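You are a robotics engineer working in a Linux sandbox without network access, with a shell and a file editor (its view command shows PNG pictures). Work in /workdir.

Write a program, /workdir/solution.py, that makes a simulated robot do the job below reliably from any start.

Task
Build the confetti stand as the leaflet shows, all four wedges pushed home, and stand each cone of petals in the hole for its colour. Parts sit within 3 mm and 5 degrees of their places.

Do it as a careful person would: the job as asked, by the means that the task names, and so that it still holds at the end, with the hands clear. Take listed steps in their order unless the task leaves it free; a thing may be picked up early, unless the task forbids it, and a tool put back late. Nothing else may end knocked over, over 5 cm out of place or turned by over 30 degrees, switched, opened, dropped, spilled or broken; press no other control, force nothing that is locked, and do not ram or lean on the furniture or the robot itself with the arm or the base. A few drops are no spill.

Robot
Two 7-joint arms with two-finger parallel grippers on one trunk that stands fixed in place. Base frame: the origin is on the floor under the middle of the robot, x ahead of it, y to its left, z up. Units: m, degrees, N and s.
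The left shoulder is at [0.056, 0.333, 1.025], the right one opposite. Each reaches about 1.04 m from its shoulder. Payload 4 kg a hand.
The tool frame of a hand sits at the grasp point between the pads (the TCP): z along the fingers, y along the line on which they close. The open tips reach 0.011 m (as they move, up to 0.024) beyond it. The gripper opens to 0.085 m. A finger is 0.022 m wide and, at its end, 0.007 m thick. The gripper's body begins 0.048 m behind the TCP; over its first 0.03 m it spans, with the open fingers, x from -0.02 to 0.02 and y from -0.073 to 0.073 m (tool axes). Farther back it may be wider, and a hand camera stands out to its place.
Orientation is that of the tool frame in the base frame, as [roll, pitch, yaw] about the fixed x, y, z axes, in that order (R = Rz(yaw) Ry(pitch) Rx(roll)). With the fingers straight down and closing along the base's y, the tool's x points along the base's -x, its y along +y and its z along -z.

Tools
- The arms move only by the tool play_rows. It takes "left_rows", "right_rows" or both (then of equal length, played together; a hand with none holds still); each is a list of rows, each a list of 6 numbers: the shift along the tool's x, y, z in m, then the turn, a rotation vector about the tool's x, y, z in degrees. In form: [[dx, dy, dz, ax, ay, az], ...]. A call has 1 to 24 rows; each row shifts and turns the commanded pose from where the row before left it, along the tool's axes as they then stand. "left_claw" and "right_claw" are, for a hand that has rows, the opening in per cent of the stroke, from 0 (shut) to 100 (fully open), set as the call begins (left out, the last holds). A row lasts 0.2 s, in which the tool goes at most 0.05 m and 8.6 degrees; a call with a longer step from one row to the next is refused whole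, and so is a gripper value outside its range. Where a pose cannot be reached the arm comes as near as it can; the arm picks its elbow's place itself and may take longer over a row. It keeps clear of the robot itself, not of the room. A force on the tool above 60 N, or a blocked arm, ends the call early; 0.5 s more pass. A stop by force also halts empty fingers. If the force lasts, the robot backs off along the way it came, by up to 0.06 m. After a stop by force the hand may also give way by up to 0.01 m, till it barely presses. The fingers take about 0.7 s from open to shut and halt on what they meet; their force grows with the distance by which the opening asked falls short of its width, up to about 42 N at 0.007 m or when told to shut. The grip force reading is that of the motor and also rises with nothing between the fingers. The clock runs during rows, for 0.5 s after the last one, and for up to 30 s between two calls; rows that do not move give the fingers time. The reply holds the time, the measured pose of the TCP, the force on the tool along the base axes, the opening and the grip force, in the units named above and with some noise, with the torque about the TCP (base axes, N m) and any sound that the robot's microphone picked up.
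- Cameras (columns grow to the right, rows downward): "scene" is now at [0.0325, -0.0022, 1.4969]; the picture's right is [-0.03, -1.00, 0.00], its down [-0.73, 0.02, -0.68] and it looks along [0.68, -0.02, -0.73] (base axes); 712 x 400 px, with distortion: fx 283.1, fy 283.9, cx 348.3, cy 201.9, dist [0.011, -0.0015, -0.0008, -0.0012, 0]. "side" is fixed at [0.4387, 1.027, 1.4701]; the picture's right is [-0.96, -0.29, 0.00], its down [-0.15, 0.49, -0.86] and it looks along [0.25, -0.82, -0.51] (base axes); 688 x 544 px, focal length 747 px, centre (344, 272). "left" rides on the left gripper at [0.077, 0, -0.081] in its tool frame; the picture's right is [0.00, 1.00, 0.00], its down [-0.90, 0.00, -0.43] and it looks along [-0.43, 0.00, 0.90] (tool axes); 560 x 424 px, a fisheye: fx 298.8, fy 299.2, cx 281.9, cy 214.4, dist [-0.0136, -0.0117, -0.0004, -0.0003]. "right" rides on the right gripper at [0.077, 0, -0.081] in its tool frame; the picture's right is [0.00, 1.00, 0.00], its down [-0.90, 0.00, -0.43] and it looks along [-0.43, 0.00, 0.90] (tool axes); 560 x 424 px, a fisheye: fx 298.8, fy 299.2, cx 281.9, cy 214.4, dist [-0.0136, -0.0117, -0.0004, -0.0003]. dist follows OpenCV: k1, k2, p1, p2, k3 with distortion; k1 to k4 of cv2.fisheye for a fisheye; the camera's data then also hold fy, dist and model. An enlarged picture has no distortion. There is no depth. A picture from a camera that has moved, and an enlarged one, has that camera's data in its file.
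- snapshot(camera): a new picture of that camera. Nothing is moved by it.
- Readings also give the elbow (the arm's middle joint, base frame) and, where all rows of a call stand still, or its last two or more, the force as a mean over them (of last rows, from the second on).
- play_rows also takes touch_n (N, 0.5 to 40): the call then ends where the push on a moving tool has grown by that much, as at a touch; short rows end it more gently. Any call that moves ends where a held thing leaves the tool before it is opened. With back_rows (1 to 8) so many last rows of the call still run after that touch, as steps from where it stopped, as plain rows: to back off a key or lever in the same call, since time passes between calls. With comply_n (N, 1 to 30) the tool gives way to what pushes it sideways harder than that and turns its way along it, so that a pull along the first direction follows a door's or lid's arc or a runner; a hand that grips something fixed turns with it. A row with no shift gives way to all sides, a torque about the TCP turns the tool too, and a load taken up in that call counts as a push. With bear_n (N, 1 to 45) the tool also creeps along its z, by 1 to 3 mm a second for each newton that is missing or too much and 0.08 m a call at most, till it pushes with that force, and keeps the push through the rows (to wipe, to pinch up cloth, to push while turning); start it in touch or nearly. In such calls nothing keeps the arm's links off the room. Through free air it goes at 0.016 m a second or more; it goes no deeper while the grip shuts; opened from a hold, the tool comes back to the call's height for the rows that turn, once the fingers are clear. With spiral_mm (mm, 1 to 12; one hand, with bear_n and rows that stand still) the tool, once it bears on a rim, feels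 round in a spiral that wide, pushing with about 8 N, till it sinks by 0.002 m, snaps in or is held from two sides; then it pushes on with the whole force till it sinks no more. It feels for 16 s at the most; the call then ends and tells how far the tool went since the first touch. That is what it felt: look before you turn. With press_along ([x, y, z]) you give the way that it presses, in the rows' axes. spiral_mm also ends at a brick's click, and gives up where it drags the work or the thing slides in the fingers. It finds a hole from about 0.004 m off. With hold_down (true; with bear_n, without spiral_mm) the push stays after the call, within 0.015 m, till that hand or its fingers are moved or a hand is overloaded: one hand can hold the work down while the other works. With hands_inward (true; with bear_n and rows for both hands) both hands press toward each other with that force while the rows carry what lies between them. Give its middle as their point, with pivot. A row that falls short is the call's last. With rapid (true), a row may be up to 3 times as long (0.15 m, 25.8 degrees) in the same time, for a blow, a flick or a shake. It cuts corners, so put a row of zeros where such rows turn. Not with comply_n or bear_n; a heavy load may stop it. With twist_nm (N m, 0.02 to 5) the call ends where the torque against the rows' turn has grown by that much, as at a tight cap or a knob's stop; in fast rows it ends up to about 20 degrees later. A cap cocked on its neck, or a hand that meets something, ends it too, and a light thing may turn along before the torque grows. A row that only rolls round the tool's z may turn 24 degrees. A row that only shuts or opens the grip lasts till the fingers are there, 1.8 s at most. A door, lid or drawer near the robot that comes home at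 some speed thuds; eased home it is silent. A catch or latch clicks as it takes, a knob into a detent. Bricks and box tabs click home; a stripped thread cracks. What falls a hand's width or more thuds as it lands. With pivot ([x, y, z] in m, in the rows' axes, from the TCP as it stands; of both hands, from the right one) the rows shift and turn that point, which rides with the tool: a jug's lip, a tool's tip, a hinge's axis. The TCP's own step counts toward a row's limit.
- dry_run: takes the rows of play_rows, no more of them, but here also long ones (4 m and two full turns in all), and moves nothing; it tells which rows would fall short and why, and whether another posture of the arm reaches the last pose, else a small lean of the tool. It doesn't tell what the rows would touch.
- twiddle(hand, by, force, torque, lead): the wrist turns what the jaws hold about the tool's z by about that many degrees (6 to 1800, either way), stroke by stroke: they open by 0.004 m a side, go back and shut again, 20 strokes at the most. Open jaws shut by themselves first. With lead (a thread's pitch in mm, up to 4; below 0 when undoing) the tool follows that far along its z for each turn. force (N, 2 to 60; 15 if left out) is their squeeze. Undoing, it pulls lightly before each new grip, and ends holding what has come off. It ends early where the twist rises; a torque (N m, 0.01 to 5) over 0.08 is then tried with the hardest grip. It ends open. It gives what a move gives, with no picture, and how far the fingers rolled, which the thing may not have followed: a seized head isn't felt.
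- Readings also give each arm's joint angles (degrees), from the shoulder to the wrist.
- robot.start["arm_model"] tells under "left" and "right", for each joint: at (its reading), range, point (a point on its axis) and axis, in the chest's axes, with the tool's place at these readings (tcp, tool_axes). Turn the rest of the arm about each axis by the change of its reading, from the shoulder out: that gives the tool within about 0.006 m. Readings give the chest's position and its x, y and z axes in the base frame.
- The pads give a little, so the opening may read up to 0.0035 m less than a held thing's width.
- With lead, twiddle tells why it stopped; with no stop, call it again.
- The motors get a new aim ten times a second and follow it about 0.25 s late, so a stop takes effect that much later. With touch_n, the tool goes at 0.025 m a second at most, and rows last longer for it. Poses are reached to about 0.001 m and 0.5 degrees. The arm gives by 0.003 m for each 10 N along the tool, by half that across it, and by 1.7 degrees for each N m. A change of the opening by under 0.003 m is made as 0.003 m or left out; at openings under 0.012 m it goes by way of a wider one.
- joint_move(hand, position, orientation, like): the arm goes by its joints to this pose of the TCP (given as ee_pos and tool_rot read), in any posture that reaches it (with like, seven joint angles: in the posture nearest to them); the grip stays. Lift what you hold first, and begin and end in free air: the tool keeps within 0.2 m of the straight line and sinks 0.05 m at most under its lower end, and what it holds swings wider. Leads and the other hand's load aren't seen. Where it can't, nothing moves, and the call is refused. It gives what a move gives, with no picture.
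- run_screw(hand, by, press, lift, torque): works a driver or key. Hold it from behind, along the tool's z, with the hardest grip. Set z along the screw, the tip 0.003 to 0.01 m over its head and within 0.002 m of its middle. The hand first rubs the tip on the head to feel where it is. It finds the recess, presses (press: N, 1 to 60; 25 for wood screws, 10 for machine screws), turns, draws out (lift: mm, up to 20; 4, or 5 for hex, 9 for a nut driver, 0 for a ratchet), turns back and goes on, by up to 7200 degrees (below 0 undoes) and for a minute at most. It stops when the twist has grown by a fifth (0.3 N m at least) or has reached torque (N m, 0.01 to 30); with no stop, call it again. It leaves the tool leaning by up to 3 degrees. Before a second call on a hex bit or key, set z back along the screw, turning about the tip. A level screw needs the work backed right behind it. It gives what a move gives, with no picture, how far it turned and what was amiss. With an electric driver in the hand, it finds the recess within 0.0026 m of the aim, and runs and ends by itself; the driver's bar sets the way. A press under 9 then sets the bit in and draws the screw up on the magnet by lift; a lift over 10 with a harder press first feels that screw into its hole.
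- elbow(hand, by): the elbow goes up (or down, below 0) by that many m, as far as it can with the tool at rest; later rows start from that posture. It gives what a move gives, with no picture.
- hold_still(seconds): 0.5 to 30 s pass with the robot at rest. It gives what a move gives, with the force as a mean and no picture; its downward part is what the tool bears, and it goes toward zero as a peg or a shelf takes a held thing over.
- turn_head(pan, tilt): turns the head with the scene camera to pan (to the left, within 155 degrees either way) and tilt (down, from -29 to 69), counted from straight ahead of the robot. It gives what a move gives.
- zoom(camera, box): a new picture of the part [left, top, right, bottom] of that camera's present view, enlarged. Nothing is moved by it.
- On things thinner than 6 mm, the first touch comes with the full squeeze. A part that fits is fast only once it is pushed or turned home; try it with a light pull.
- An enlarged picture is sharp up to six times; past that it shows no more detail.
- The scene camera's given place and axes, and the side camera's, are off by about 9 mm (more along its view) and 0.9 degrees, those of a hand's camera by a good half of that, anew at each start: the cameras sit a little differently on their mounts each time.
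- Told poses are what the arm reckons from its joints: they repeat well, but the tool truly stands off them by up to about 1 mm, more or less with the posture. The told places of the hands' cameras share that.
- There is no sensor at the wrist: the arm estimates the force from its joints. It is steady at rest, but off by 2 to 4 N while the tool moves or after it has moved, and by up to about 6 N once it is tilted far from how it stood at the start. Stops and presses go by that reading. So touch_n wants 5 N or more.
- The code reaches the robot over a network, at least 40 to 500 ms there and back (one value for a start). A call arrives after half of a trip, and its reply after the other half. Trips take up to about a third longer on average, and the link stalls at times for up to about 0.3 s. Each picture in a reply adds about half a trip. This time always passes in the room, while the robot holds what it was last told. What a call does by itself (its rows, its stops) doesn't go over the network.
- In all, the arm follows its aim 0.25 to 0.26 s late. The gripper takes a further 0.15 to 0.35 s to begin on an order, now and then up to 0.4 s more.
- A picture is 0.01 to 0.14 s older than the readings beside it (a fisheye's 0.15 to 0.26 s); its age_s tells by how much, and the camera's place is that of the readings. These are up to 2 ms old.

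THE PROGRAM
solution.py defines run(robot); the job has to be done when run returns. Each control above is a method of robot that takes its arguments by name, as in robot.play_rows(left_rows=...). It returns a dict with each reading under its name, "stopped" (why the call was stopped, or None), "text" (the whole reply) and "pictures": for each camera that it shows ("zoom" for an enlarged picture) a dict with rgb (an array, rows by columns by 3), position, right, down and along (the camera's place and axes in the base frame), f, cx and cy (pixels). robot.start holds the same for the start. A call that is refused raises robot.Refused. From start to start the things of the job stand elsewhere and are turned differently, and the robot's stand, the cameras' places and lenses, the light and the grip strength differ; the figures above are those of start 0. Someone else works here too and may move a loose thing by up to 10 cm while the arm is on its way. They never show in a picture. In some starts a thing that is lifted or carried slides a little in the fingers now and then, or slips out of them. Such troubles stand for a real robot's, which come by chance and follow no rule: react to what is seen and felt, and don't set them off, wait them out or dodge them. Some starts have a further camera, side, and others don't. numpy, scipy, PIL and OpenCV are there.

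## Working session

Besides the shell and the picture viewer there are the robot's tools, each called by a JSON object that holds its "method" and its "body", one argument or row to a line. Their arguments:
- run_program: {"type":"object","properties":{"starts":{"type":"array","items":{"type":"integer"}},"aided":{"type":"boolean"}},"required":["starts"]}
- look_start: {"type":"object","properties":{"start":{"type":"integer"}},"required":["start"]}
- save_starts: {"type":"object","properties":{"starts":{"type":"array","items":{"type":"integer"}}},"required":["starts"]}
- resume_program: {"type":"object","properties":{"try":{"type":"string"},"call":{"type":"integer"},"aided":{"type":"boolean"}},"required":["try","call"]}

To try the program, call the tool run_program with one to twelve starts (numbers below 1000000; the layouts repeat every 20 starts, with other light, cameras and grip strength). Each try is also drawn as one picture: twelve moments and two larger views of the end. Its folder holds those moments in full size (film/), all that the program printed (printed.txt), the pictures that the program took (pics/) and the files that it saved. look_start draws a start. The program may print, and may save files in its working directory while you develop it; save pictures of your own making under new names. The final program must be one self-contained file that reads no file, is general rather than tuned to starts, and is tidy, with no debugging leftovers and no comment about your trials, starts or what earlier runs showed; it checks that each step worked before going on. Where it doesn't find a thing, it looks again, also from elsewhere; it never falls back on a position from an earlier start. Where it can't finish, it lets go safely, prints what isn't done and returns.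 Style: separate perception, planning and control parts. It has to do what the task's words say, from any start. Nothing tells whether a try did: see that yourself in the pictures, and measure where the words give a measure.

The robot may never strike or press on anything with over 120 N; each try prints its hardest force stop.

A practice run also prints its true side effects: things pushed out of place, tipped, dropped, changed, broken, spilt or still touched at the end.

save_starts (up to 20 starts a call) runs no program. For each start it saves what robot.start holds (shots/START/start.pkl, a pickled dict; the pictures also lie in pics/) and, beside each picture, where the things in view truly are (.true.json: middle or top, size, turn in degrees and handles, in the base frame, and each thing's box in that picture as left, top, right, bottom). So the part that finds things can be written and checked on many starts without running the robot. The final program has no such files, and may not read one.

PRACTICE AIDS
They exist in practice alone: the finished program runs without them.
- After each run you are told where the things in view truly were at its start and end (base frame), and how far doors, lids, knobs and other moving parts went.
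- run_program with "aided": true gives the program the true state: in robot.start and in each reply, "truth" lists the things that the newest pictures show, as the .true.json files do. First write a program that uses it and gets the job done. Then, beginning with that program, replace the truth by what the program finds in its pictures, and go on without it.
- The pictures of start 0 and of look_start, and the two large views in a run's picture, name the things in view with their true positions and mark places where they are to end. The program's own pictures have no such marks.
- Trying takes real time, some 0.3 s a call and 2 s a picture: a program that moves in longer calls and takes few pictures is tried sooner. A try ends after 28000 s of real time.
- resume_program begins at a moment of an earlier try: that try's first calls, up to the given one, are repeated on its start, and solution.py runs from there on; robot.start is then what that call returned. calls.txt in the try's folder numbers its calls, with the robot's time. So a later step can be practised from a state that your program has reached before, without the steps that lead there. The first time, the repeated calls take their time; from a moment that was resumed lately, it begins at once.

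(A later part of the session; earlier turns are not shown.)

```bash
cd /workdir; cat dev/p3_planning.py
```

```text
# ======================================================================================
# Planning
# ======================================================================================

POSTURES = np.radians([[0, 40, 0, 70, 0, bend, 0] for bend in (40, -40)])    # postures that all others keep close to
EASY = np.radians([100, 130, 80, 150, 110, 115, 125])   # past these angles the arm starts to swing its elbow
HOME = {name: pose(pointing(0, 15), (0.54, y, 1.07)) for name, y in (("left", 0.46), ("right", -0.46))}
HAND_CAMERA = pose(np.array([[0, 1, 0], [-0.9027, 0, -0.4303], [-0.4303, 0, 0.9027]]).T, (0.0767, 0, -0.0812))
TABLE_TOP = Thing("table", Shape([box((-400, 400), (-700, 700), (-40, 0))], spacing=500), shift(0.87, 0, TABLE))


class Chain:
    """The joints of one arm."""

    def __init__(self, start, name):
        model = start["arm_model"][name]
        chest = pose(np.array(start["chest axes"]).T, start["chest position"])
        self.zero, self.limits = np.radians(model["at"]), np.radians(model["range"])
        self.points, self.axes = apply(chest, model["point"]), unit(np.array(model["axis"]) @ chest[:3, :3].T)
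        self.tool = chest @ pose(Rotation.from_matrix(np.array(model["tool_axes"]).T).as_matrix(), model["tcp"])

    def forward(self, q):
        """The tool's pose, and a point on each joint's axis with that axis."""
        T, points, axes = np.eye(4), [], []
        for point, axis, angle in zip(self.points, self.axes, q - self.zero):
            points.append(apply(T, point))
            axes.append(T[:3, :3] @ axis)
            turn = rot(axis * angle)
            T = T @ pose(turn, point - turn @ point)
        return T @ self.tool, np.array(points), np.array(axes)

    def solve(self, goal, q, rounds=6, relaxing=0):
        """The joint angles for a pose, by least motion from q and drawn back to it at first; None if out of reach."""
        rest = q
        for i in range(rounds):
            T, points, axes = self.forward(q)
            miss = np.r_[goal[:3, 3] - T[:3, 3], 0.3 * rotvec(goal[:3, :3] @ T[:3, :3].T)]
            if i >= relaxing and np.linalg.norm(miss) < 0.5 * MM:
                inside = np.all(q > self.limits[:, 0] + 0.05) and np.all(q < self.limits[:, 1] - 0.05)
                return q if inside and q[3] > np.radians(14) else None
            slopes = np.vstack([np.cross(axes, T[:3, 3] - points).T, 0.3 * axes.T])
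            solver = slopes.T @ np.linalg.inv(slopes @ slopes.T + 1e-4 * np.eye(6))
            step = solver @ miss + (i < relaxing) * (np.eye(7) - solver @ slopes) @ (rest - q) * 0.3
            q = np.clip(q + step * min(1, 0.4 / np.abs(step).max()), *self.limits.T)
        return None

    def posture(self, goal):
        """The easiest posture for a pose; None if there is none."""
        found = []
        for rest in POSTURES:
            q = self.solve(goal, rest, 26, 12)
            if q is not None and strain([q]) < -0.3:
                return q
            found += [] if q is None else [q]
        return min(found, key=lambda q: strain([q]), default=None)

    def swing(self, start, q, goal, end, step):
        """The rows of a move from start to goal in which all joints turn evenly from the posture q to the posture end."""
        shares = np.linspace(0, 1, 25)
        poses = [self.forward(q + (end - q) * share)[0] for share in shares]
        first, last = start @ inverse(poses[0]), goal @ inverse(poses[-1])
        gone = np.cumsum([0] + [max(np.divide(apart(a, b), (step, 7.5))) for a, b in zip(poses, poses[1:])])
        return [blend(first, last, share) @ self.forward(q + (end - q) * share)[0]
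                for share in np.interp(easing(gone[-1]) * gone[-1], gone, shares)]

    def paths(self, knots, q, step):
        """Yields the rows and postures of ways through the knots: on straight lines, then with even turns of the joints."""
        legs = list(zip(knots, knots[1:]))
        for straight in (True, False)[:1 + any(apart(a, b)[1] > 20 for a, b in legs)]:
            poses, postures = [], [q]
            for a, b in legs:
                end = None if straight or apart(a, b)[1] <= 20 else self.posture(b)
                rows = stride(a, b, step) if end is None else self.swing(a, postures[-1], b, end, step)
                followed = self.follow(postures[-1], rows)
                if followed is None:
                    break
                poses, postures = poses + rows, postures + followed
            else:
                yield poses, postures[1:]

    def follow(self, q, poses):
        """The postures along a path that starts from q; None if the arm can't follow it."""
        postures = []
        for T in poses:
            last, q = q, self.solve(T, q)
            if q is None or np.abs(q - last).max() > 0.6:
                return None
            postures.append(q)
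        return postures

    def spheres(self, q):
        """The arm from the shoulder to the gripper's body as spheres."""
        T, points, _ = self.forward(q)
        knots = [points[1], points[3], points[5], apply(T, (0, 0, -0.11))]
        middles = np.vstack([np.linspace(a, b, n) for a, b, n in zip(knots, knots[1:], (11, 9, 6))])
        return np.c_[middles, np.repeat([0.056, 0.05, 0.046], (11, 9, 6))]


def strain(postures):
    """How far the postures go past the easy angles. A nearly straight wrist must not be rolled far either."""
    sizes = np.abs(postures)
    return max((sizes - EASY).max(), (sizes[:, 4] - 2 * sizes[:, 5] - np.radians(45)).max())


def placed(T, spheres):
    return np.c_[apply(T, spheres[:, :3]), spheres[:, 3]]


def gap_between(spheres, others):
    return (cdist(spheres[:, :3], others[:, :3]) - others[:, 3] - spheres[:, 3:]).min()


def easing(length):
    """The share that is done after each row of a move that starts and ends gently; at full speed it takes length rows."""
    for count in itertools.count(1):
        speeds = np.minimum(1, np.minimum(np.arange(1, count + 1), np.arange(count, 0, -1)) * 0.4)
        if speeds.sum() >= length:
            return np.cumsum(speeds) / speeds.sum()


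def stride(start, end, step=0.045, turn=8.0):
    """The rows of a straight move."""
    return [blend(start, end, share) for share in easing(max(np.divide(apart(start, end), (step, turn))))]


def looking(target, heading, down, distance, roll=0.0):
    """The tool pose from which its camera sees the target just over the fingers."""
    sight = rot_x(12) @ (0, 0, 1)
    tool = pose(pointing(heading, 90 - down + 25.5 - 12))
    ray = (tool @ HAND_CAMERA)[:3, :3] @ sight
    tool[:3, :3] = rot(ray * np.radians(roll)) @ tool[:3, :3]
    tool[:3, 3] = np.asarray(target) - distance * ray - tool[:3, :3] @ HAND_CAMERA[:3, 3]
    return tool


class Grip:
    """A way to hold a part: the tool's pose and the way out from it in the part's frame, and the openings (mm)."""

    def __init__(self, T, way_out, width, opening, squeeze=0):
        self.T, self.way_out = T, np.array(way_out) * MM
        self.width, self.opening, self.squeeze = width * MM, opening * MM, squeeze * MM

    def _like(self, T, way_out):
        return Grip(T, way_out / MM, self.width / MM, self.opening / MM, self.squeeze / MM)

    def leaving(self, way_out):
        return self._like(self.T, np.array(way_out) * MM)

    def turned(self, turn):
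        return self._like(turn @ self.T, turn[:3, :3] @ self.way_out)

    def mirrored(self):
        """The grip as the other hand would take it."""
        mirror = np.diag([1.0, -1.0, 1.0, 1.0])
        return self._like(mirror @ self.T @ mirror, self.way_out * (1, -1, 1))

    def at(self, part_pose, out=0.0):
        return part_pose @ shift(*self.way_out * out) @ self.T

    def approach(self, part_pose):
        return [self.at(part_pose, out) for out in (1, 0.7, 0.4, 0.2, 0)]


def tool_at(position, heading, lean, roll=0.0):
    return pose(pointing(heading, lean, roll), np.array(position) * MM)


def tip_grip(tip, width, opening, way_out=(0, 0, 35)):
    """The grip with the middle between the fingers' ends at that pose."""
    return Grip(tip @ shift(z=-fingertip(width * MM)), way_out, width, opening)


def edge_grips(spots, width, across, normal, thickness):
    """Grips for a plate that lies flat: by two opposite edges, from either face, the tips just short of the other."""
    grips = []
    for spot, face, roll in itertools.product(spots, (1, -1), (1, -1)):
        y, z = roll * np.array(across), face * np.array(normal)
        tip = pose(np.c_[np.cross(y, z), y, z], (spot + z * (thickness / 2 - 1)) * MM)
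        grips.append(tip_grip(tip, width, width + 13, -45 * z))
    return grips


def side_grip(lean):
    return Grip(tool_at((5, 0, 113), 0, lean), (-35, 0, 45), 9, 32)


def board_grip(y, z, heading=90):
    """By the faces of the rail or the sign, from above."""
    return Grip(tool_at((0, y, z), heading, 25), (0, 0, 55), 5, 24)


def shelf_grip(y, heading=90):
    """By the long edges, from above."""
    return Grip(tool_at((0, y, 7), heading, 10), (0, 0, 50), 56, 69)


def wedge_grip(heading, lean, y=-5.9, width=12, opening=23):
    """By the head's back and front, with one fingertip just over the shank."""
    return tip_grip(tool_at((0, y, 8.7 + 4 * np.tan(np.radians(lean))), heading, lean), width, opening)


def wedge_grips_from_above(up):
    """By two free faces of the head, for a wedge that lies with that axis up."""
    level = WEDGE.resting(up)
    head = apply(level, np.array([0, -5.9, 7.3]) * MM) / MM
    for heading, lean in itertools.product((0, 90, 180, 270), (0, 15)):
        tip = inverse(level) @ tool_at((*head[:2], 3 + 11 * np.sin(np.radians(lean))), heading, lean)
        if abs(tip[1, 1]) < 0.5:
            yield tip_grip(tip, np.abs(tip[:3, 1]) @ (15.4, 0, 14.6), 26, 35 * np.array(up))


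def wedge_grips_to_tip(up):
    """The axis that is up once a wedge has been tipped from that one toward upright, and grips that can do it."""
    if up[0]:
        after, tip, width = UPRIGHT, tool_at((2.3 * up[0], -5.9, 10.4), 90 + 90 * up[0], 45), 12
    elif up[1]:
        after, tip, width = UPRIGHT, tool_at((0, -2.5, 7), -90, 45), 15.4
    else:
        after, tip, width = (0, 1, 0), tool_at((0, -4.8, 5.3), -90, 135), 15.4
    return after, [tip_grip(tip @ pose(rot_z(roll)), width, width + 9, 35 * np.array(up)) for roll in (0, 180)]


def cone_grip(heading, lean):
    """By the rim, closing only as far as the paper bears."""
    return Grip(tool_at((0, 0, 0), heading, lean) @ shift(z=-0.008), (0, 0, 50), 41.5, 53, 40.8)


class Handling:
    """How a kind of plate is fitted.

    It goes in with the given hand and grip, or their mirror image; the spare grips only pick it up to hand it over.
    Its seat takes it for the depth at the joints. It is lined up to the tolerance, and the hand stops short of the
    seat by so much (all mm, in its frame).
    """

    def __init__(self, hand, grip, spares, depth, joints, tolerance, short=-1):
        self.uses = [(hand, grip), ("left" if hand == "right" else "right", grip.mirrored())]
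        self.spares, self.depth, self.joints, self.tolerance = spares, depth * MM, np.array(joints) * MM, tolerance
        self.short = short * MM


def board_spares(height):
    return [board_grip(y, z, heading) for y, z, heading in itertools.product((-85, 85), [height], (90, -90))] \
        + edge_grips([(0, y, height / 2) for y in (-85, 85, -45, 45)], height, (0, 0, 1), (1, 0, 0), 5)


HANDLING = {
    "side": Handling("right", side_grip(50),
                     edge_grips([(78.1, 0, 152), (31, 0, 141), (-34, 0, 101)], 24, (1, 0, 0), (0, 1, 0), 9)
                     + [Grip(tool_at((78, 0, 175), heading, lean), (0, 0, 50), 9, 28)
                        for lean in (0, 30) for heading in (0, 180)],
                     TENON_DEPTH, [(0, 0, -5)], (1.5, 1.5, 2.5)),
    "rail": Handling("right", board_grip(-10, 40), board_spares(30), 26, [(0, -SPAN, 0), (0, SPAN, 0)], (1.3, 1.2, 2.5)),
    "shelf": Handling("left", Grip(tool_at((-21, 24, -4.5), 0, 90, -90), (-50, 0, 0), 9, 22),
                      [shelf_grip(y, heading) for y in (-80, 80) for heading in (90, -90)]
                      + edge_grips([(0, y, -4.5) for y in (-72, 72)], 56, (1, 0, 0), (0, 0, 1), 9),
                      TAB_HEIGHT, [(0, -SPAN, -9), (0, SPAN, -9)], (1.5, 0.5, 2)),
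    "sign": Handling("left", Grip(tool_at((0, 10, 26), 0, 82, -90) @ shift(z=-0.010), (-50, 0, 0), 52, 63),
                     board_spares(52), 25.6, [(0, -SPAN, 0), (0, SPAN, 0)], (1.3, 1.2, 2.5), short=3),
}

# Where the middle of a part may be when it changes hands, and how it may be turned there, the least turned first.
MEETING_SPOTS = [(0.67, 0, 0.967), (0.58, 0, 1.0)]
MEETING_TURNS = sorted((rot_z(yaw) @ rot_y(pitch) @ rot_x(roll) for yaw in range(-135, 181, 45)
                        for pitch in (0, -45, 45) for roll in (0, -45, 45, -90, 90)), key=lambda turn: -np.trace(turn))


class Planner:
    """Finds poses and routes that keep an arm and its load clear of the things and of the other arm."""
    MARGIN, ARMS_APART = 0.02, 0.015

    def __init__(self, arms, things):
        self.arms, self.things = arms, things
        self.random = np.random.default_rng(0)

    def other(self, arm):
        return next(other for other in self.arms if other is not arm)

    def room(self, arm, poses, postures, gap, load=None, ignore=(), alone=False):
        """The clearance at each pose. The load is a shape with its pose in the tool frame."""
        hand = hand_spheres(gap)
        if load is not None:
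            skin = apply(load[1], load[0].skin())
            hand = np.vstack([hand, np.c_[skin, np.zeros(len(skin))]])
        spheres = np.vstack([np.vstack([placed(T, hand), arm.chain.spheres(q)]) for T, q in zip(poses, postures)])
        obstacles = [thing for thing in [TABLE_TOP, *self.things] if thing is not arm.held and thing not in ignore]
        room = np.min([distances(spheres[:, :3], thing) for thing in obstacles], 0) - spheres[:, 3]
        if not alone:
            body = self.other(arm).spheres()
            near = np.flatnonzero(np.all((spheres[:, :3] > body[:, :3].min(0) - 0.16)
                                         & (spheres[:, :3] < body[:, :3].max(0) + 0.16), 1))
            between = (cdist(spheres[near, :3], body[:, :3]) - body[:, 3]).min(1) - spheres[near, 3]
            room[near] = np.minimum(room[near], between - self.ARMS_APART)
        return room.reshape(len(poses), -1).min(1)

    def ease(self, arm, poses, gap, ignore=()):
        """How well the arm gets through some poses that follow each other closely, the other arm left aside:
        the least clearance, up to 4 mm, less something for a strained posture. Over 0 will do."""
        first = arm.chain.posture(poses[0])
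        postures = None if first is None else arm.chain.follow(first, poses)
        if postures is None:
            return -1.0
        room = self.room(arm, poses, postures, gap, None, ignore, alone=True).min()
        return min(room, 4 * MM) - 5 * MM * max(0, strain(postures) + 0.3)

    def fit(self, arm, grip, part, part_pose, opening=None):
        """The ease with which the arm gets at the part, were it at that pose."""
        if grip.at(part_pose)[2, 2] > 0.35:
            return -1.0
        return self.ease(arm, grip.approach(part_pose), opening or grip.opening, ignore=[part])

    def pick(self, parts, uses, seat):
        """The first of the uses (arm, grip) that can take one of the parts as it is, with that part and its pose.

        Earlier parts are preferred, and poses that have to turn less on the way to the seat.
        """
        for arm, grip in uses:
            options = [(min(ease, 3 * MM) - 0.3 * MM * k - 5e-6 * apart(part.T @ turn, seat)[1], part, part.T @ turn)
                       for k, part in enumerate(parts) for turn in SYMMETRIES[part.name]
                       if (ease := self.fit(arm, grip, part, part.T @ turn)) > 0]
            if options:
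                return arm, grip, *max(options, key=lambda option: option[0])[1:]
        return None

    def pick_to_pass(self, parts, uses, spares):
        """Like pick, for a grip from which the part can be handed over to one of the uses."""
        for least in (1.5 * MM, 0):
            for (taker, _), part in itertools.product(uses, parts):
                arm = self.other(taker)
                for grip in spares:
                    if self.fit(arm, grip, part, part.T) > least and any(self.meetings(arm, grip, part, uses)):
                        return arm, grip, part, part.T
        return None

    def meetings(self, giver, giving, part, uses):
        """Yields ways to pass a part to the other hand: its grip, the turn of the part's frame, and that frame's pose."""
        taker = self.other(giver)

        def body(arm, grip, T):
            tool = grip.at(T)
            if tool[0, 2] < -0.35 or tool[1, 2] * np.sign(HOME[arm.name][1, 3]) > 0.5 or self.fit(arm, grip, part, T) <= 0:
                return None
            return np.vstack([placed(tool, hand_spheres(grip.opening)), arm.chain.spheres(arm.chain.posture(tool)),
                              placed(grip.at(T, 1), hand_spheres(grip.opening))])

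        for rotation, spot in itertools.product(MEETING_TURNS, MEETING_SPOTS):
            T = pose(rotation, spot - rotation @ part.shape.middle)
            for taking in (grip for arm, grip in uses if arm is taker):
                receiving = body(taker, taking, T)
                for turn in SYMMETRIES[part.name] if receiving is not None else ():
                    passing = body(giver, giving.turned(inverse(turn)), T)
                    if passing is not None and gap_between(passing, receiving) > self.ARMS_APART + 2 * MM:
                        yield taking, turn, T

    def route(self, arm, goal, step, gap):
        """The rows of a clear way from where the arm is to the goal; None if there is none."""
        load = None if arm.held is None else (arm.held.shape, arm.grip)
        end = arm.chain.posture(goal)
        if end is None or self.room(arm, [goal], [end], gap, load)[0] < 0:
            return None
        unavoidable, found = max(strain([arm.q, end]), -0.4), []
        for vias in self._detours(arm, goal):
            for poses, postures in arm.chain.paths([arm.T, *vias, goal], arm.q, step):
                if self._spills(arm, poses):
                    continue
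                room = self.room(arm, [arm.T, *poses], [arm.q, *postures], gap, load)
                gone = np.cumsum([apart(a, b)[0] for a, b in zip([arm.T, *poses], poses)])
                wanted = np.minimum(room[0] + 0.1 * gone, max(room[-1], 2 * MM) + 0.1 * (gone[-1] - gone)) - 2 * MM
                if np.all(room[1:] >= np.minimum(wanted, self.MARGIN)):
                    excess = max(0, strain(postures) - unavoidable) \
                        + max(0, strain(postures[-1:]) - max(strain([end]), -0.4))
                    found.append((excess + 0.01 * len(poses), poses))
                    if excess < 0.2:
                        return poses
            if len(found) > 5:
                break
        return min(found, key=lambda entry: entry[0])[1] if found else None

    @staticmethod
    def _spills(arm, poses):
        """Whether a cone would lean further on the way than at its ends."""
        if arm.held is None or arm.held.name != "cone":
            return False
        upright = [(T @ arm.grip)[2, 2] for T in [arm.T, *poses]]
        return min(upright) < min(upright[0], upright[-1]) - 0.03

    def _detours(self, arm, goal):
        start = arm.T
        yield []
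        for height in max(start[2, 3], goal[2, 3]) + np.array([0.0, 0.04, 0.09, 0.15]):
            for back, nearer in ((0, 0), (0.06, 0), (0, 0.09)):
                ends = [T @ shift(z=-back) for T in (start, goal)]
                over = [shift(-nearer * (T[0, 3] > 0.7), 0, max(0, height - T[2, 3])) @ T for T in ends]
                knots = [start, ends[0], *over, ends[1], goal]
                yield [b for a, b in zip(knots, knots[1:-1]) if apart(a, b)[0] > 2 * MM and apart(b, goal)[0] > 2 * MM]
        for attempt in range(80):
            ends = [pose(None, self.random.uniform((-0.1, -0.04, 0), (0, 0.04, 0.15))) @ T for T in (start, goal)]
            middle = blend(blend(start, goal, self.random.uniform(0.3, 0.7)), HOME[arm.name], self.random.uniform())
            yield [ends[0], middle, ends[1]] if attempt % 2 else ends

    def viewpoint(self, arm, target, choices, eyes=()):
        """The first of the choices (heading, angle down, distance) from which the arm has a free sight of the target
        and leaves that of the other eyes free."""
        for choice in choices:
            T = looking(target, *choice)
            postures = arm.chain.follow(arm.q, stride(arm.T, T, 0.06, 10))
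            if postures is None or strain(postures) > 0 or self.room(arm, [T], postures[-1:], arm.gap)[0] < self.MARGIN:
                continue
            q = postures[-1]
            body = np.vstack([placed(T, hand_spheres(arm.gap)), arm.chain.spheres(q)])
            worker = self.other(arm)
            if gap_between(body, worker.spheres()) < 0.06 \
                    or (worker.held and (distances(body[:, :3], worker.held) - body[:, 3]).min() < 0.05):
                continue
            sights = [((T @ HAND_CAMERA)[:3, 3], worker.spheres()), *((eye, body) for eye in eyes)]
            if all(sight_lengths(eye, unit(target - eye)[None], spheres + (0, 0, 0, 0.008))[0]
                   > np.linalg.norm(target - eye) for eye, spheres in sights):
                return T
        return None
```

```bash
cd /workdir; cat dev/p4_control.py dev/p5_bench.py
```

```text
# ======================================================================================
# Control
# ======================================================================================

STROKE = 0.085
LOAD_LEFT = "the held thing left"


class Mishap(Exception):
    """A step did not go as planned."""


class Arm:
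    """One arm's latest readings, and what it holds."""

    def __init__(self, name, start):
        self.name, self.chain = name, Chain(start, name)
        self.offset = np.eye(4)                      # from the told pose to the one that the pictures show
        self.held, self.way, self.grip = None, None, None   # a thing, the Grip that took it, its pose in the tool frame
        self.read(start)
        self.aim = self.told

    def read(self, reply):
        reading = {key[len(self.name) + 1:]: value for key, value in reply.items() if key.startswith(self.name)}
        self.told = pose(Rotation.from_euler("xyz", reading["tool_rot"], degrees=True).as_matrix(), reading["ee_pos"])
        self.q, self.gap = np.radians(reading["joint angles"]), reading["finger_gap"]
        self.force = np.array(reading["ft_force"])
        self.set_offset(self.offset)

    def set_offset(self, offset):
        self.offset, self.T = offset, offset @ self.told
        if self.held is not None:
            self.held.T = self.T @ self.grip

    def hold(self, thing, way):
        self.held, self.way, self.grip = thing, way, inverse(self.T) @ thing.T

    def let_go(self):
        self.held, self.way, self.grip = None, None, None

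    def spheres(self):
        return np.vstack([placed(self.T, hand_spheres(self.gap)), self.chain.spheres(self.q)])


class Machine:
    """Moves the arms and takes pictures."""

    def __init__(self, robot, things):
        self.robot = robot
        self.left, self.right = self.arms = [Arm(name, robot.start) for name in ("left", "right")]
        self.planner = Planner(self.arms, things)
        self.lenses = {name: robot.start["pictures"][name] for name in ("scene", "left", "right")}
        self.mounts = {name: np.eye(4) for name in self.lenses}

    def _read(self, reply):
        for arm in self.arms:
            arm.read(reply)
        for arm in self.arms:
            told = f"({arm.name} hand): {LOAD_LEFT}" in (reply["stopped"] or "")
            if arm.held is not None and (told or arm.gap < 0.0015):
                thing, arm.aim = arm.held, arm.told
                thing.lost_at, thing.T = thing.middle, thing.origin
                arm.let_go()
                raise Mishap(f"the {thing.name} slipped out of the fingers")
        return reply["stopped"]

    def play(self, arm, poses, rest=0, opening=None, **options):
        """Plays one row for each pose, then some that stand still. Returns why it was stopped, or None."""
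        aims = [arm.aim] + [inverse(arm.offset) @ T for T in poses]
        aims += aims[-1:] * rest
        steps = [inverse(a) @ b for a, b in zip(aims, aims[1:])]
        rows = [[*step[:3, 3].tolist(), *np.degrees(rotvec(step[:3, :3])).tolist()] for step in steps]
        if opening is not None:
            options[arm.name + "_claw"] = float(np.clip(100 * opening / STROKE, 0, 100))
        stopped = None
        for part in np.array_split(rows, -(-len(rows) // 24)):
            stopped = stopped or self._read(self.robot.play_rows(**{arm.name + "_rows": part.tolist()}, **options))
        if stopped and LOAD_LEFT in stopped and poses:      # an empty hand: what it touched has fallen away
            arm.aim = arm.told
            passed = np.argmin([apart(arm.T, T)[0] + 0.005 * apart(arm.T, T)[1] for T in poses])
            return self.play(arm, stride(arm.T, poses[passed], 0.02) + list(poses[passed + 1:]), rest, opening, **options)
        distance, angle = apart(aims[-1], arm.told)
        arm.aim = arm.told if stopped or distance > 0.9 * MM or angle > 0.45 else aims[-1]
        return stopped

    def line(self, arm, goal, step=0.02, **options):
        """A straight move that may be stopped."""
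        return self.play(arm, stride(arm.offset @ arm.aim, goal, step, min(7.0, 300 * step)), **options)

    def go(self, arm, goal, step=0.02, **options):
        """A straight move that has to arrive."""
        self._arrive(arm, goal, self.line(arm, goal, step, **options))

    def feel(self, arm, goal, step, force=10):
        """A straight move that ends early where the tool is stopped twice in the same place. Returns whether it was."""
        for _ in range(4):
            before = arm.T
            if not self.line(arm, goal, step, rest=1, touch_n=force):
                return False
            if apart(before, arm.T)[0] < 1.5 * MM:
                break
        return True

    def _arrive(self, arm, goal, stopped):
        def short(distance, angle):
            return apart(arm.T, goal)[0] > distance or apart(arm.T, goal)[1] > angle

        if not stopped and short(3 * MM, 1.5) and not short(0.04, 20):
            stopped = self.line(arm, goal, 0.01, rest=2)
        if stopped or short(5 * MM, 2.5):
            raise Mishap(f"the {arm.name} arm did not get there: {stopped or 'it fell short'}")

    def reach(self, arm, goal, rest=0, opening=None):
        """Goes to the goal through free air. Returns False, without moving, if there is no way."""
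        poses = self.planner.route(arm, goal, 0.044 if arm.held is None else 0.032, opening or arm.gap)
        if poses is not None:
            far = apart(arm.T, goal)[0] > 0.15
            self._arrive(arm, goal, self.play(arm, poses, rest, opening))
            if far:
                arm.set_offset(np.eye(4))
        return poses is not None

    def travel(self, arm, goal, rest=0, opening=None):
        """Goes to the goal through free air, with the other arm sent home if it is in the way."""
        if self.reach(arm, goal, rest, opening):
            return
        other = self.planner.other(arm)
        if other.held is not None or self.at_home(other) or not self.reach(other, HOME[other.name]) \
                or not self.reach(arm, goal, rest, opening):
            raise Mishap(f"no free way for the {arm.name} arm")

    def at_home(self, arm):
        distance, angle = apart(arm.T, HOME[arm.name])
        return distance < 0.01 and angle < 5

    def withdraw(self, arm):
        """Takes an empty hand back along its fingers, out of whatever it was doing."""
        if not self.at_home(arm):
            if arm.gap < 0.004:
                self.fingers(arm, 0.014)
            if self.planner.room(arm, [arm.T], [arm.q], arm.gap)[0] < 0.03:
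                self.line(arm, arm.T @ shift(z=-0.06), 0.015)

    def stand_by(self, arm):
        """Takes a hand with its load toward its home without turning it, as far as there is a way."""
        for share in (0.8, 0.5):
            if self.reach(arm, pose(arm.T[:3, :3], blend(arm.T, HOME[arm.name], share)[:3, 3])):
                return

    def home(self, arm):
        """Parks the arm, and brings its joints back to their usual posture if they have drifted."""
        goal = HOME[arm.name]
        if not self.at_home(arm):
            self.travel(arm, goal)
        usual = arm.chain.posture(goal)
        if np.abs(arm.q - usual).max() > np.radians(25):
            try:
                self._read(self.robot.joint_move(
                    hand=arm.name, position=goal[:3, 3].tolist(), like=np.degrees(usual).tolist(),
                    orientation=Rotation.from_matrix(goal[:3, :3]).as_euler("xyz", degrees=True).tolist()))
                arm.aim = arm.told
            except self.robot.Refused:
                pass

    def unwind(self, arm):
        """Lifts the hand and rolls its last joint to the middle of its range."""
        self.go(arm, shift(z=max(0, HOME[arm.name][2, 3] - arm.T[2, 3])) @ arm.T, 0.04)
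        axis = arm.chain.forward(arm.q)[2][6]
        roll = -np.degrees(arm.q[6]) * np.sign(axis @ arm.T[:3, 2])
        start = arm.offset @ arm.aim
        self.play(arm, [start @ pose(rot_z(angle)) for angle in np.linspace(0, roll, 11)[1:]])

    def fingers(self, arm, opening):
        return self.play(arm, [], rest=1, opening=opening)

    def face(self, pan, tilt):
        self._read(self.robot.turn_head(pan=pan, tilt=tilt))
        self.lenses["scene"] = self.robot.snapshot(camera="scene")["pictures"]["scene"]

    def eye(self, camera):
        """The pose of a camera."""
        if camera == "scene":
            return camera_pose(self.lenses["scene"]) @ self.mounts[camera]
        return getattr(self, camera).told @ HAND_CAMERA @ self.mounts[camera]

    def zoom(self, camera, points, margin=0.01):
        """An enlarged view of the points, or None if the camera doesn't have them in sight."""
        lens = self.lenses[camera]
        size = np.array(lens["rgb"].shape[1::-1])
        local = apply(inverse(self.eye(camera)), np.reshape(points, (-1, 3)))
        off_axis = np.arctan2(np.linalg.norm(local[:, :2], axis=1), local[:, 2])
        spread = off_axis if lens.get("model") == "fisheye" else np.tan(np.minimum(off_axis, 1.3))
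        pixels = lens["f"] * spread[:, None] * unit(local[:, :2]) + (lens["cx"], lens["cy"])
        slack = lens["f"] * margin / np.linalg.norm(local, axis=1).mean()
        low, high = np.maximum(pixels.min(0) - slack, 0), np.minimum(pixels.max(0) + slack, size)
        if np.any(high - low < 4):
            return None
        half = np.minimum(np.maximum((high - low) / 2, size / 14), size / 2)
        middle = np.clip((low + high) / 2, half, size - half)
        reply = self.robot.zoom(camera=camera, box=np.r_[np.ceil(middle - half), np.floor(middle + half)].tolist())
        offset = np.eye(4) if camera == "scene" else getattr(self, camera).offset
        return View(camera, reply["pictures"]["zoom"], offset, self.mounts[camera],
                    np.vstack([arm.spheres() for arm in self.arms]))


# ======================================================================================
# Keeping track of the things
# ======================================================================================

SLIDING_IN_HAND = (4, 0.5, 4, 0.7, 4, 0.7)           # spreads for Freedom
ARM_ADRIFT = (1.2, 1.2, 1.2, 0.1, 0.1, 0.1)
FIRM_IN_HAND = (0.3, 0.15, 0.3, 0.15, 0.3, 0.15)
IN_PLACE = (0.5, 0.4, 0.2, 0.25, 0.1, 0.2)
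NEAR, WIDE, DRIFTED = (2, 1.3, 0.8), (5, 3, 1.5, 0.8), (1.5, 0.8)   # how far (mm) the rounds of a fit look for edges
SEEN = 0.45                                          # the share of its edges by which a thing counts as seen


def around(point, half):
    return np.asarray(point) + half * np.vstack([np.eye(3), -np.eye(3)])


def surroundings(things, margin):
    """Points that span the things with a level margin."""
    corners = np.vstack([thing.corners for thing in things])
    return np.vstack([corners + (x, y, 0) for x in (-margin, margin) for y in (-margin, margin)])


class Bench:
    """Where the things are, in groups that stand together, and the looks that keep this up to date."""

    def __init__(self, robot):
        self.things, self.groups = [], []
        self.machine = Machine(robot, self.things)

    def add(self, group):
        self.things += group
        self.groups.append(group)
        return group

    def named(self, name):
        return [thing for thing in self.things if thing.name == name]

    def group_of(self, thing):
        return next(group for group in self.groups if thing in group)

    def regroup(self, thing, carrier=None):
        """From now on the thing stands with the carrier, or alone."""
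        self.group_of(thing).remove(thing)
        self.groups[:] = [group for group in self.groups if group]
        if carrier is None:
            self.groups.append([thing])
        else:
            self.group_of(carrier).append(thing)

    def others(self, things):
        return [thing for thing in self.things if thing not in things and not thing.lost]

    def present(self, thing):
        """The thing's group without those that are lost."""
        return [other for other in self.group_of(thing) if not other.lost]

    def views(self, cameras, *regions):
        views = [self.machine.zoom(camera, region) for camera in cameras for region in regions]
        return [view for view in views if view is not None]

    def hover(self, target, distance, downs=(80, 65, 50)):
        """Brings the camera of a free hand to where it sees the target. Returns a list with that camera, or without."""
        machine = self.machine
        for arm in machine.arms[::1 if target[1] > 0 else -1]:
            choices = [(heading, down, distance) for down in downs for heading in (0, -35, 35, -70, 70)]
            T = None if arm.held else machine.planner.viewpoint(arm, target, choices)
            if T is not None and machine.reach(arm, T, rest=3):
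                return [arm.name]
        return []

    def find_kit(self, turn):
        """Finds the carriers with their parts, if turned by less than turn, and calibrates the cameras on two of them."""
        machine, table = self.machine, self.machine.zoom("scene", TABLE_AREA)
        groups = {}
        for name, (shape, height, heading, parts) in KIT.items():
            level = flat(0, 0, TABLE + height, heading)
            group = [Thing(name, shape, level)] + [Thing(part, form, level @ place) for part, form, place in parts]
            if locate([table], group, TABLE_SPOTS, 0.16, turn, 0.008, spread=(20, 20, 8, 0.8, 0.8, 5)) < 0.3:
                raise Mishap(f"the {name} is not to be seen")
            T = group[0].T
            move_all(group, flat(T[0, 3], T[1, 3], level[2, 3], yaw_of(T)) @ inverse(T))
            groups[name] = group
        self.things.clear()
        self.groups.clear()
        for group in groups.values():
            self.add(group)

        pair = [groups["carrier"], groups["base"]]
        region = np.vstack([thing.corners for group in pair for thing in group])
        views = [machine.zoom("scene", region)]
        for arm, sign in ((machine.right, 1), (machine.left, -1)):
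            for heading, down in ((70, 62), (30, 88), (-15, 72)):
                if any(machine.reach(arm, looking(region.mean(0), sign * heading, down, distance), rest=3)
                       for distance in (0.36, 0.40, 0.44)):
                    views += self.views([arm.name], region)
            machine.home(arm)
        mounts, share = calibrate(views, pair, self.things)
        if share < 0.6 or min(sum(view.camera == arm.name for view in views) for arm in machine.arms) < 2:
            raise Mishap("the cameras' pictures don't agree")
        machine.mounts.update(mounts)
        for group in self.groups:
            if group not in pair and not self.refind(group, 0.09, 25):
                raise Mishap(f"the {group[0].name} is not where it was")

    def find_wedges(self, count):
        """Finds the wedges that lie on the table; those that don't show count as lost."""
        spots = wedge_spots(self.machine.zoom("scene", TABLE_AREA), self.things)[:count + 4]
        for _ in range(count):
            wedge = Thing("wedge", WEDGE, shift(z=TABLE))
            wedge.lost_at = np.array([0.6, -0.28, TABLE])
            while spots and wedge.lost:
                spot = spots.pop(0)
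                if locate(self.views(["scene"], around(spot, 0.03)), [wedge], [spot], 0.012, 180, 0.002,
                          self.others([])) > 0.7:
                    wedge.lost_at = None
            self.add([wedge])

    def refind(self, group, span, turn, cameras=("scene",)):
        """Looks for a group of things near where it was, and returns whether it is seen."""
        known, before = [thing for thing in group if not thing.lost], [thing.T for thing in group]
        views = self.views(cameras, surroundings(known, span))
        staying = overall(adjust(views, known, [sliding(known, ON_TABLE)], self.others(known), NEAR)), known[0].T
        for view in views:
            view.explain(self.others(group))
        tolerance = np.clip(known[0].shape.radius / 15, 0.0025, 0.006)
        moved = locate(views, known, [known[0].middle], span, turn, tolerance, self.others(known)) - 0.02, known[0].T
        share, T = max(staying, moved, key=lambda fit: fit[0])
        move = T @ inverse(before[group.index(known[0])]) if share > SEEN else np.eye(4)
        for thing, frame in zip(group, before):
            thing.T = move @ frame
        return share > SEEN

    def review(self):
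        """Looks over all that no hand holds, follows what has been moved, and seeks what is lost."""
        held = [arm.held for arm in self.machine.arms]
        for group in [group for group in self.groups if group[0] not in held and not group[0].lost]:
            first = group[0]
            if first.name in RESTS:
                share, count = self.measure(self.views(["scene"], surroundings(group, 0.02)), group)[first]
                first.lost_at = first.middle if count > 100 and share < SEEN else None
            elif not self.refind(group, 0.12, 45) and len(group) > 1:
                self.refind(group, 0.12, 45, ["scene", *self.hover(first.middle, 0.4)])
        for thing in [thing for thing in self.things if thing.lost]:
            before = thing.T
            if not (self.seek_wedge(thing) if thing.name == "wedge" else self.seek(thing)):
                thing.T = before
                continue
            thing.lost_at = None
            if apart(before, thing.T)[0] > 2 * MM or apart(before, thing.T)[1] > 3:
                self.regroup(thing)

    def seek(self, thing):
        """Looks for a plate or a cone in all the ways it may have come to lie, from the head and from above."""
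        scenery, radius = self.others([thing]), thing.shape.radius
        spot = (thing.lost_at + thing.middle) / 2
        region = around(spot, radius + 0.12)
        region[:, 2] = np.clip(region[:, 2], TABLE, TABLE + 0.2)
        views = self.views(["scene"], region)
        cameras = self.hover(np.r_[spot[:2], TABLE + 0.04], 0.42)
        views += self.views(cameras, region)
        for view in views:
            view.explain(scenery)
        standing, tolerance = thing.T, min(0.006, radius / 18)
        if locate_fallen(views, thing, [standing], thing.middle, 0.02, 10, tolerance / 2, scenery, ANYHOW) < 0.6:
            lying = [flat(0, 0, TABLE + rise, yaw_of(standing)) @ thing.shape.resting(up)
                     for up in RESTS[thing.name] for rise in (0.002, 0.016)]
            if locate_fallen(views, thing, [standing, *lying], spot, 0.14, 180, tolerance, scenery, ANYHOW) < SEEN:
                return False
        views = self.views(["scene", *cameras], surroundings([thing], 0.01))
        adjust(views, [thing], [sliding([thing], ANYHOW)], scenery, NEAR)
        return thing.name != "sign" or face_sign(views[::-1], thing, scenery)

    def seek_wedge(self, wedge):
        """Looks for a wedge by its colour, from the head and then from above, and checks how it lies from close by."""
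        scenery, last = self.others([wedge]), wedge.T

        def lying(views, spot):
            starts = [shift(z=spot[2] - 0.007) @ WEDGE.resting(up) for up in RESTS["wedge"]]
            return locate_fallen(views, wedge, [*starts, last], spot, 0.012, 180, 0.002, scenery, ON_TABLE)

        for place in [None, wedge.lost_at[:2], *TABLE_SPOTS]:
            cameras = ["scene"] if place is None else self.hover(np.r_[place, TABLE], 0.4)
            for view in self.views(cameras, TABLE_AREA if place is None else around(np.r_[place, TABLE], 0.22)):
                for spot in wedge_spots(view, scenery)[:4]:
                    region = around(spot, 0.03)
                    views = self.views(["scene"], region)
                    views += self.views(self.hover(spot, 0.22), region)
                    share, level = lying(views, spot), wedge.T
                    askew = overall(adjust(views, [wedge], [sliding([wedge], ANYHOW)], scenery, WIDE))
                    if askew < share + 0.08:
                        wedge.T = level
                    if max(share, askew) > 0.55:
                        return True
        return False

    def measure(self, views, things, hand=None, free=(), slid=False):
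        """Fits the things to the views, and with them where each hand truly is and how it holds its part.

        Free things may have left their group a little; with slid, a held part may be anywhere on the pads.
        As the edges of thin plates are easily mistaken for each other, the best of several fits is kept.
        """
        arms = [arm for arm in self.machine.arms
                if arm is hand or arm.held in things or any(view.camera == arm.name for view in views)]
        tools = {arm: Thing("tool", None, arm.T) for arm in arms}
        held = {arm.held: arm for arm in arms if arm.held in things}
        groups = [group for group in self.groups if group[0] not in held and any(thing in things for thing in group)]
        expected = {item: item.T for item in [*views, *self.things, *tools.values()]}
        fits = []

        def put(poses):
            for item, T in poses.items():
                item.T = T

        def fit(reaches, apiece=False):
            freedoms = [Freedom([thing], (2, 2, 2, 1, 1, 1)) for thing in free]
            for arm, tool in tools.items():
                load = [arm.held] if arm.held in held else []
                freedoms.append(Freedom(load, SLIDING_IN_HAND if slid else FIRM_IN_HAND, tool))
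                freedoms.append(Freedom([tool, *load, *(view for view in views if view.camera == arm.name)], ARM_ADRIFT, tool))
                freedoms[-1].moved = inverse(arm.told) @ tool.T
            for group in groups:
                freedoms.append(sliding(group, (4, 4, 0.1, 0, 0, 2 if len(group) > 1 else 5)))
                freedoms += [Freedom([thing], IN_PLACE) for thing in group[1:] if thing in things]
            if apiece:
                matches = [match for view in views for body in bodies for match in matches_alone(
                    view, body, self.others([]), 0 if body[0] in held and held[body[0]].name == view.camera else 0.008)]
                adjust(views, things, freedoms, [], (10, 5, 2.5, 1.2), matches or [])
            support = adjust(views, things, freedoms, self.others([]), reaches)
            score = sum(count * (share - 0.4) for share, count in support.values())
            fits.append((score - 10 * len(fits), support, {item: item.T for item in expected}))
            fits.sort(key=lambda entry: -entry[0])

        bodies = [[part] for part in held] + [[thing for thing in group if thing in things] for group in groups]
        for start in ((NEAR,), (WIDE,), (DRIFTED, True)):
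            put(expected)
            fit(*start)
        for part, arm in held.items() if slid else ():
            put(expected)
            own = [view for view in views if view.camera == arm.name] or views
            pads, span = arm.T @ pose(rot_x(90)), min(0.02, part.shape.radius / 3)
            move_all([part], search(views, [part], pads, span, 20, 0.002, self.others([part]))[0][1])
            fit(DRIFTED, True)
        put(fits[0][2])
        for arm, tool in tools.items():
            if arm.held in held:
                arm.grip = inverse(tool.T) @ arm.held.T
            arm.set_offset(tool.T @ inverse(arm.told))
        return fits[0][1]
```

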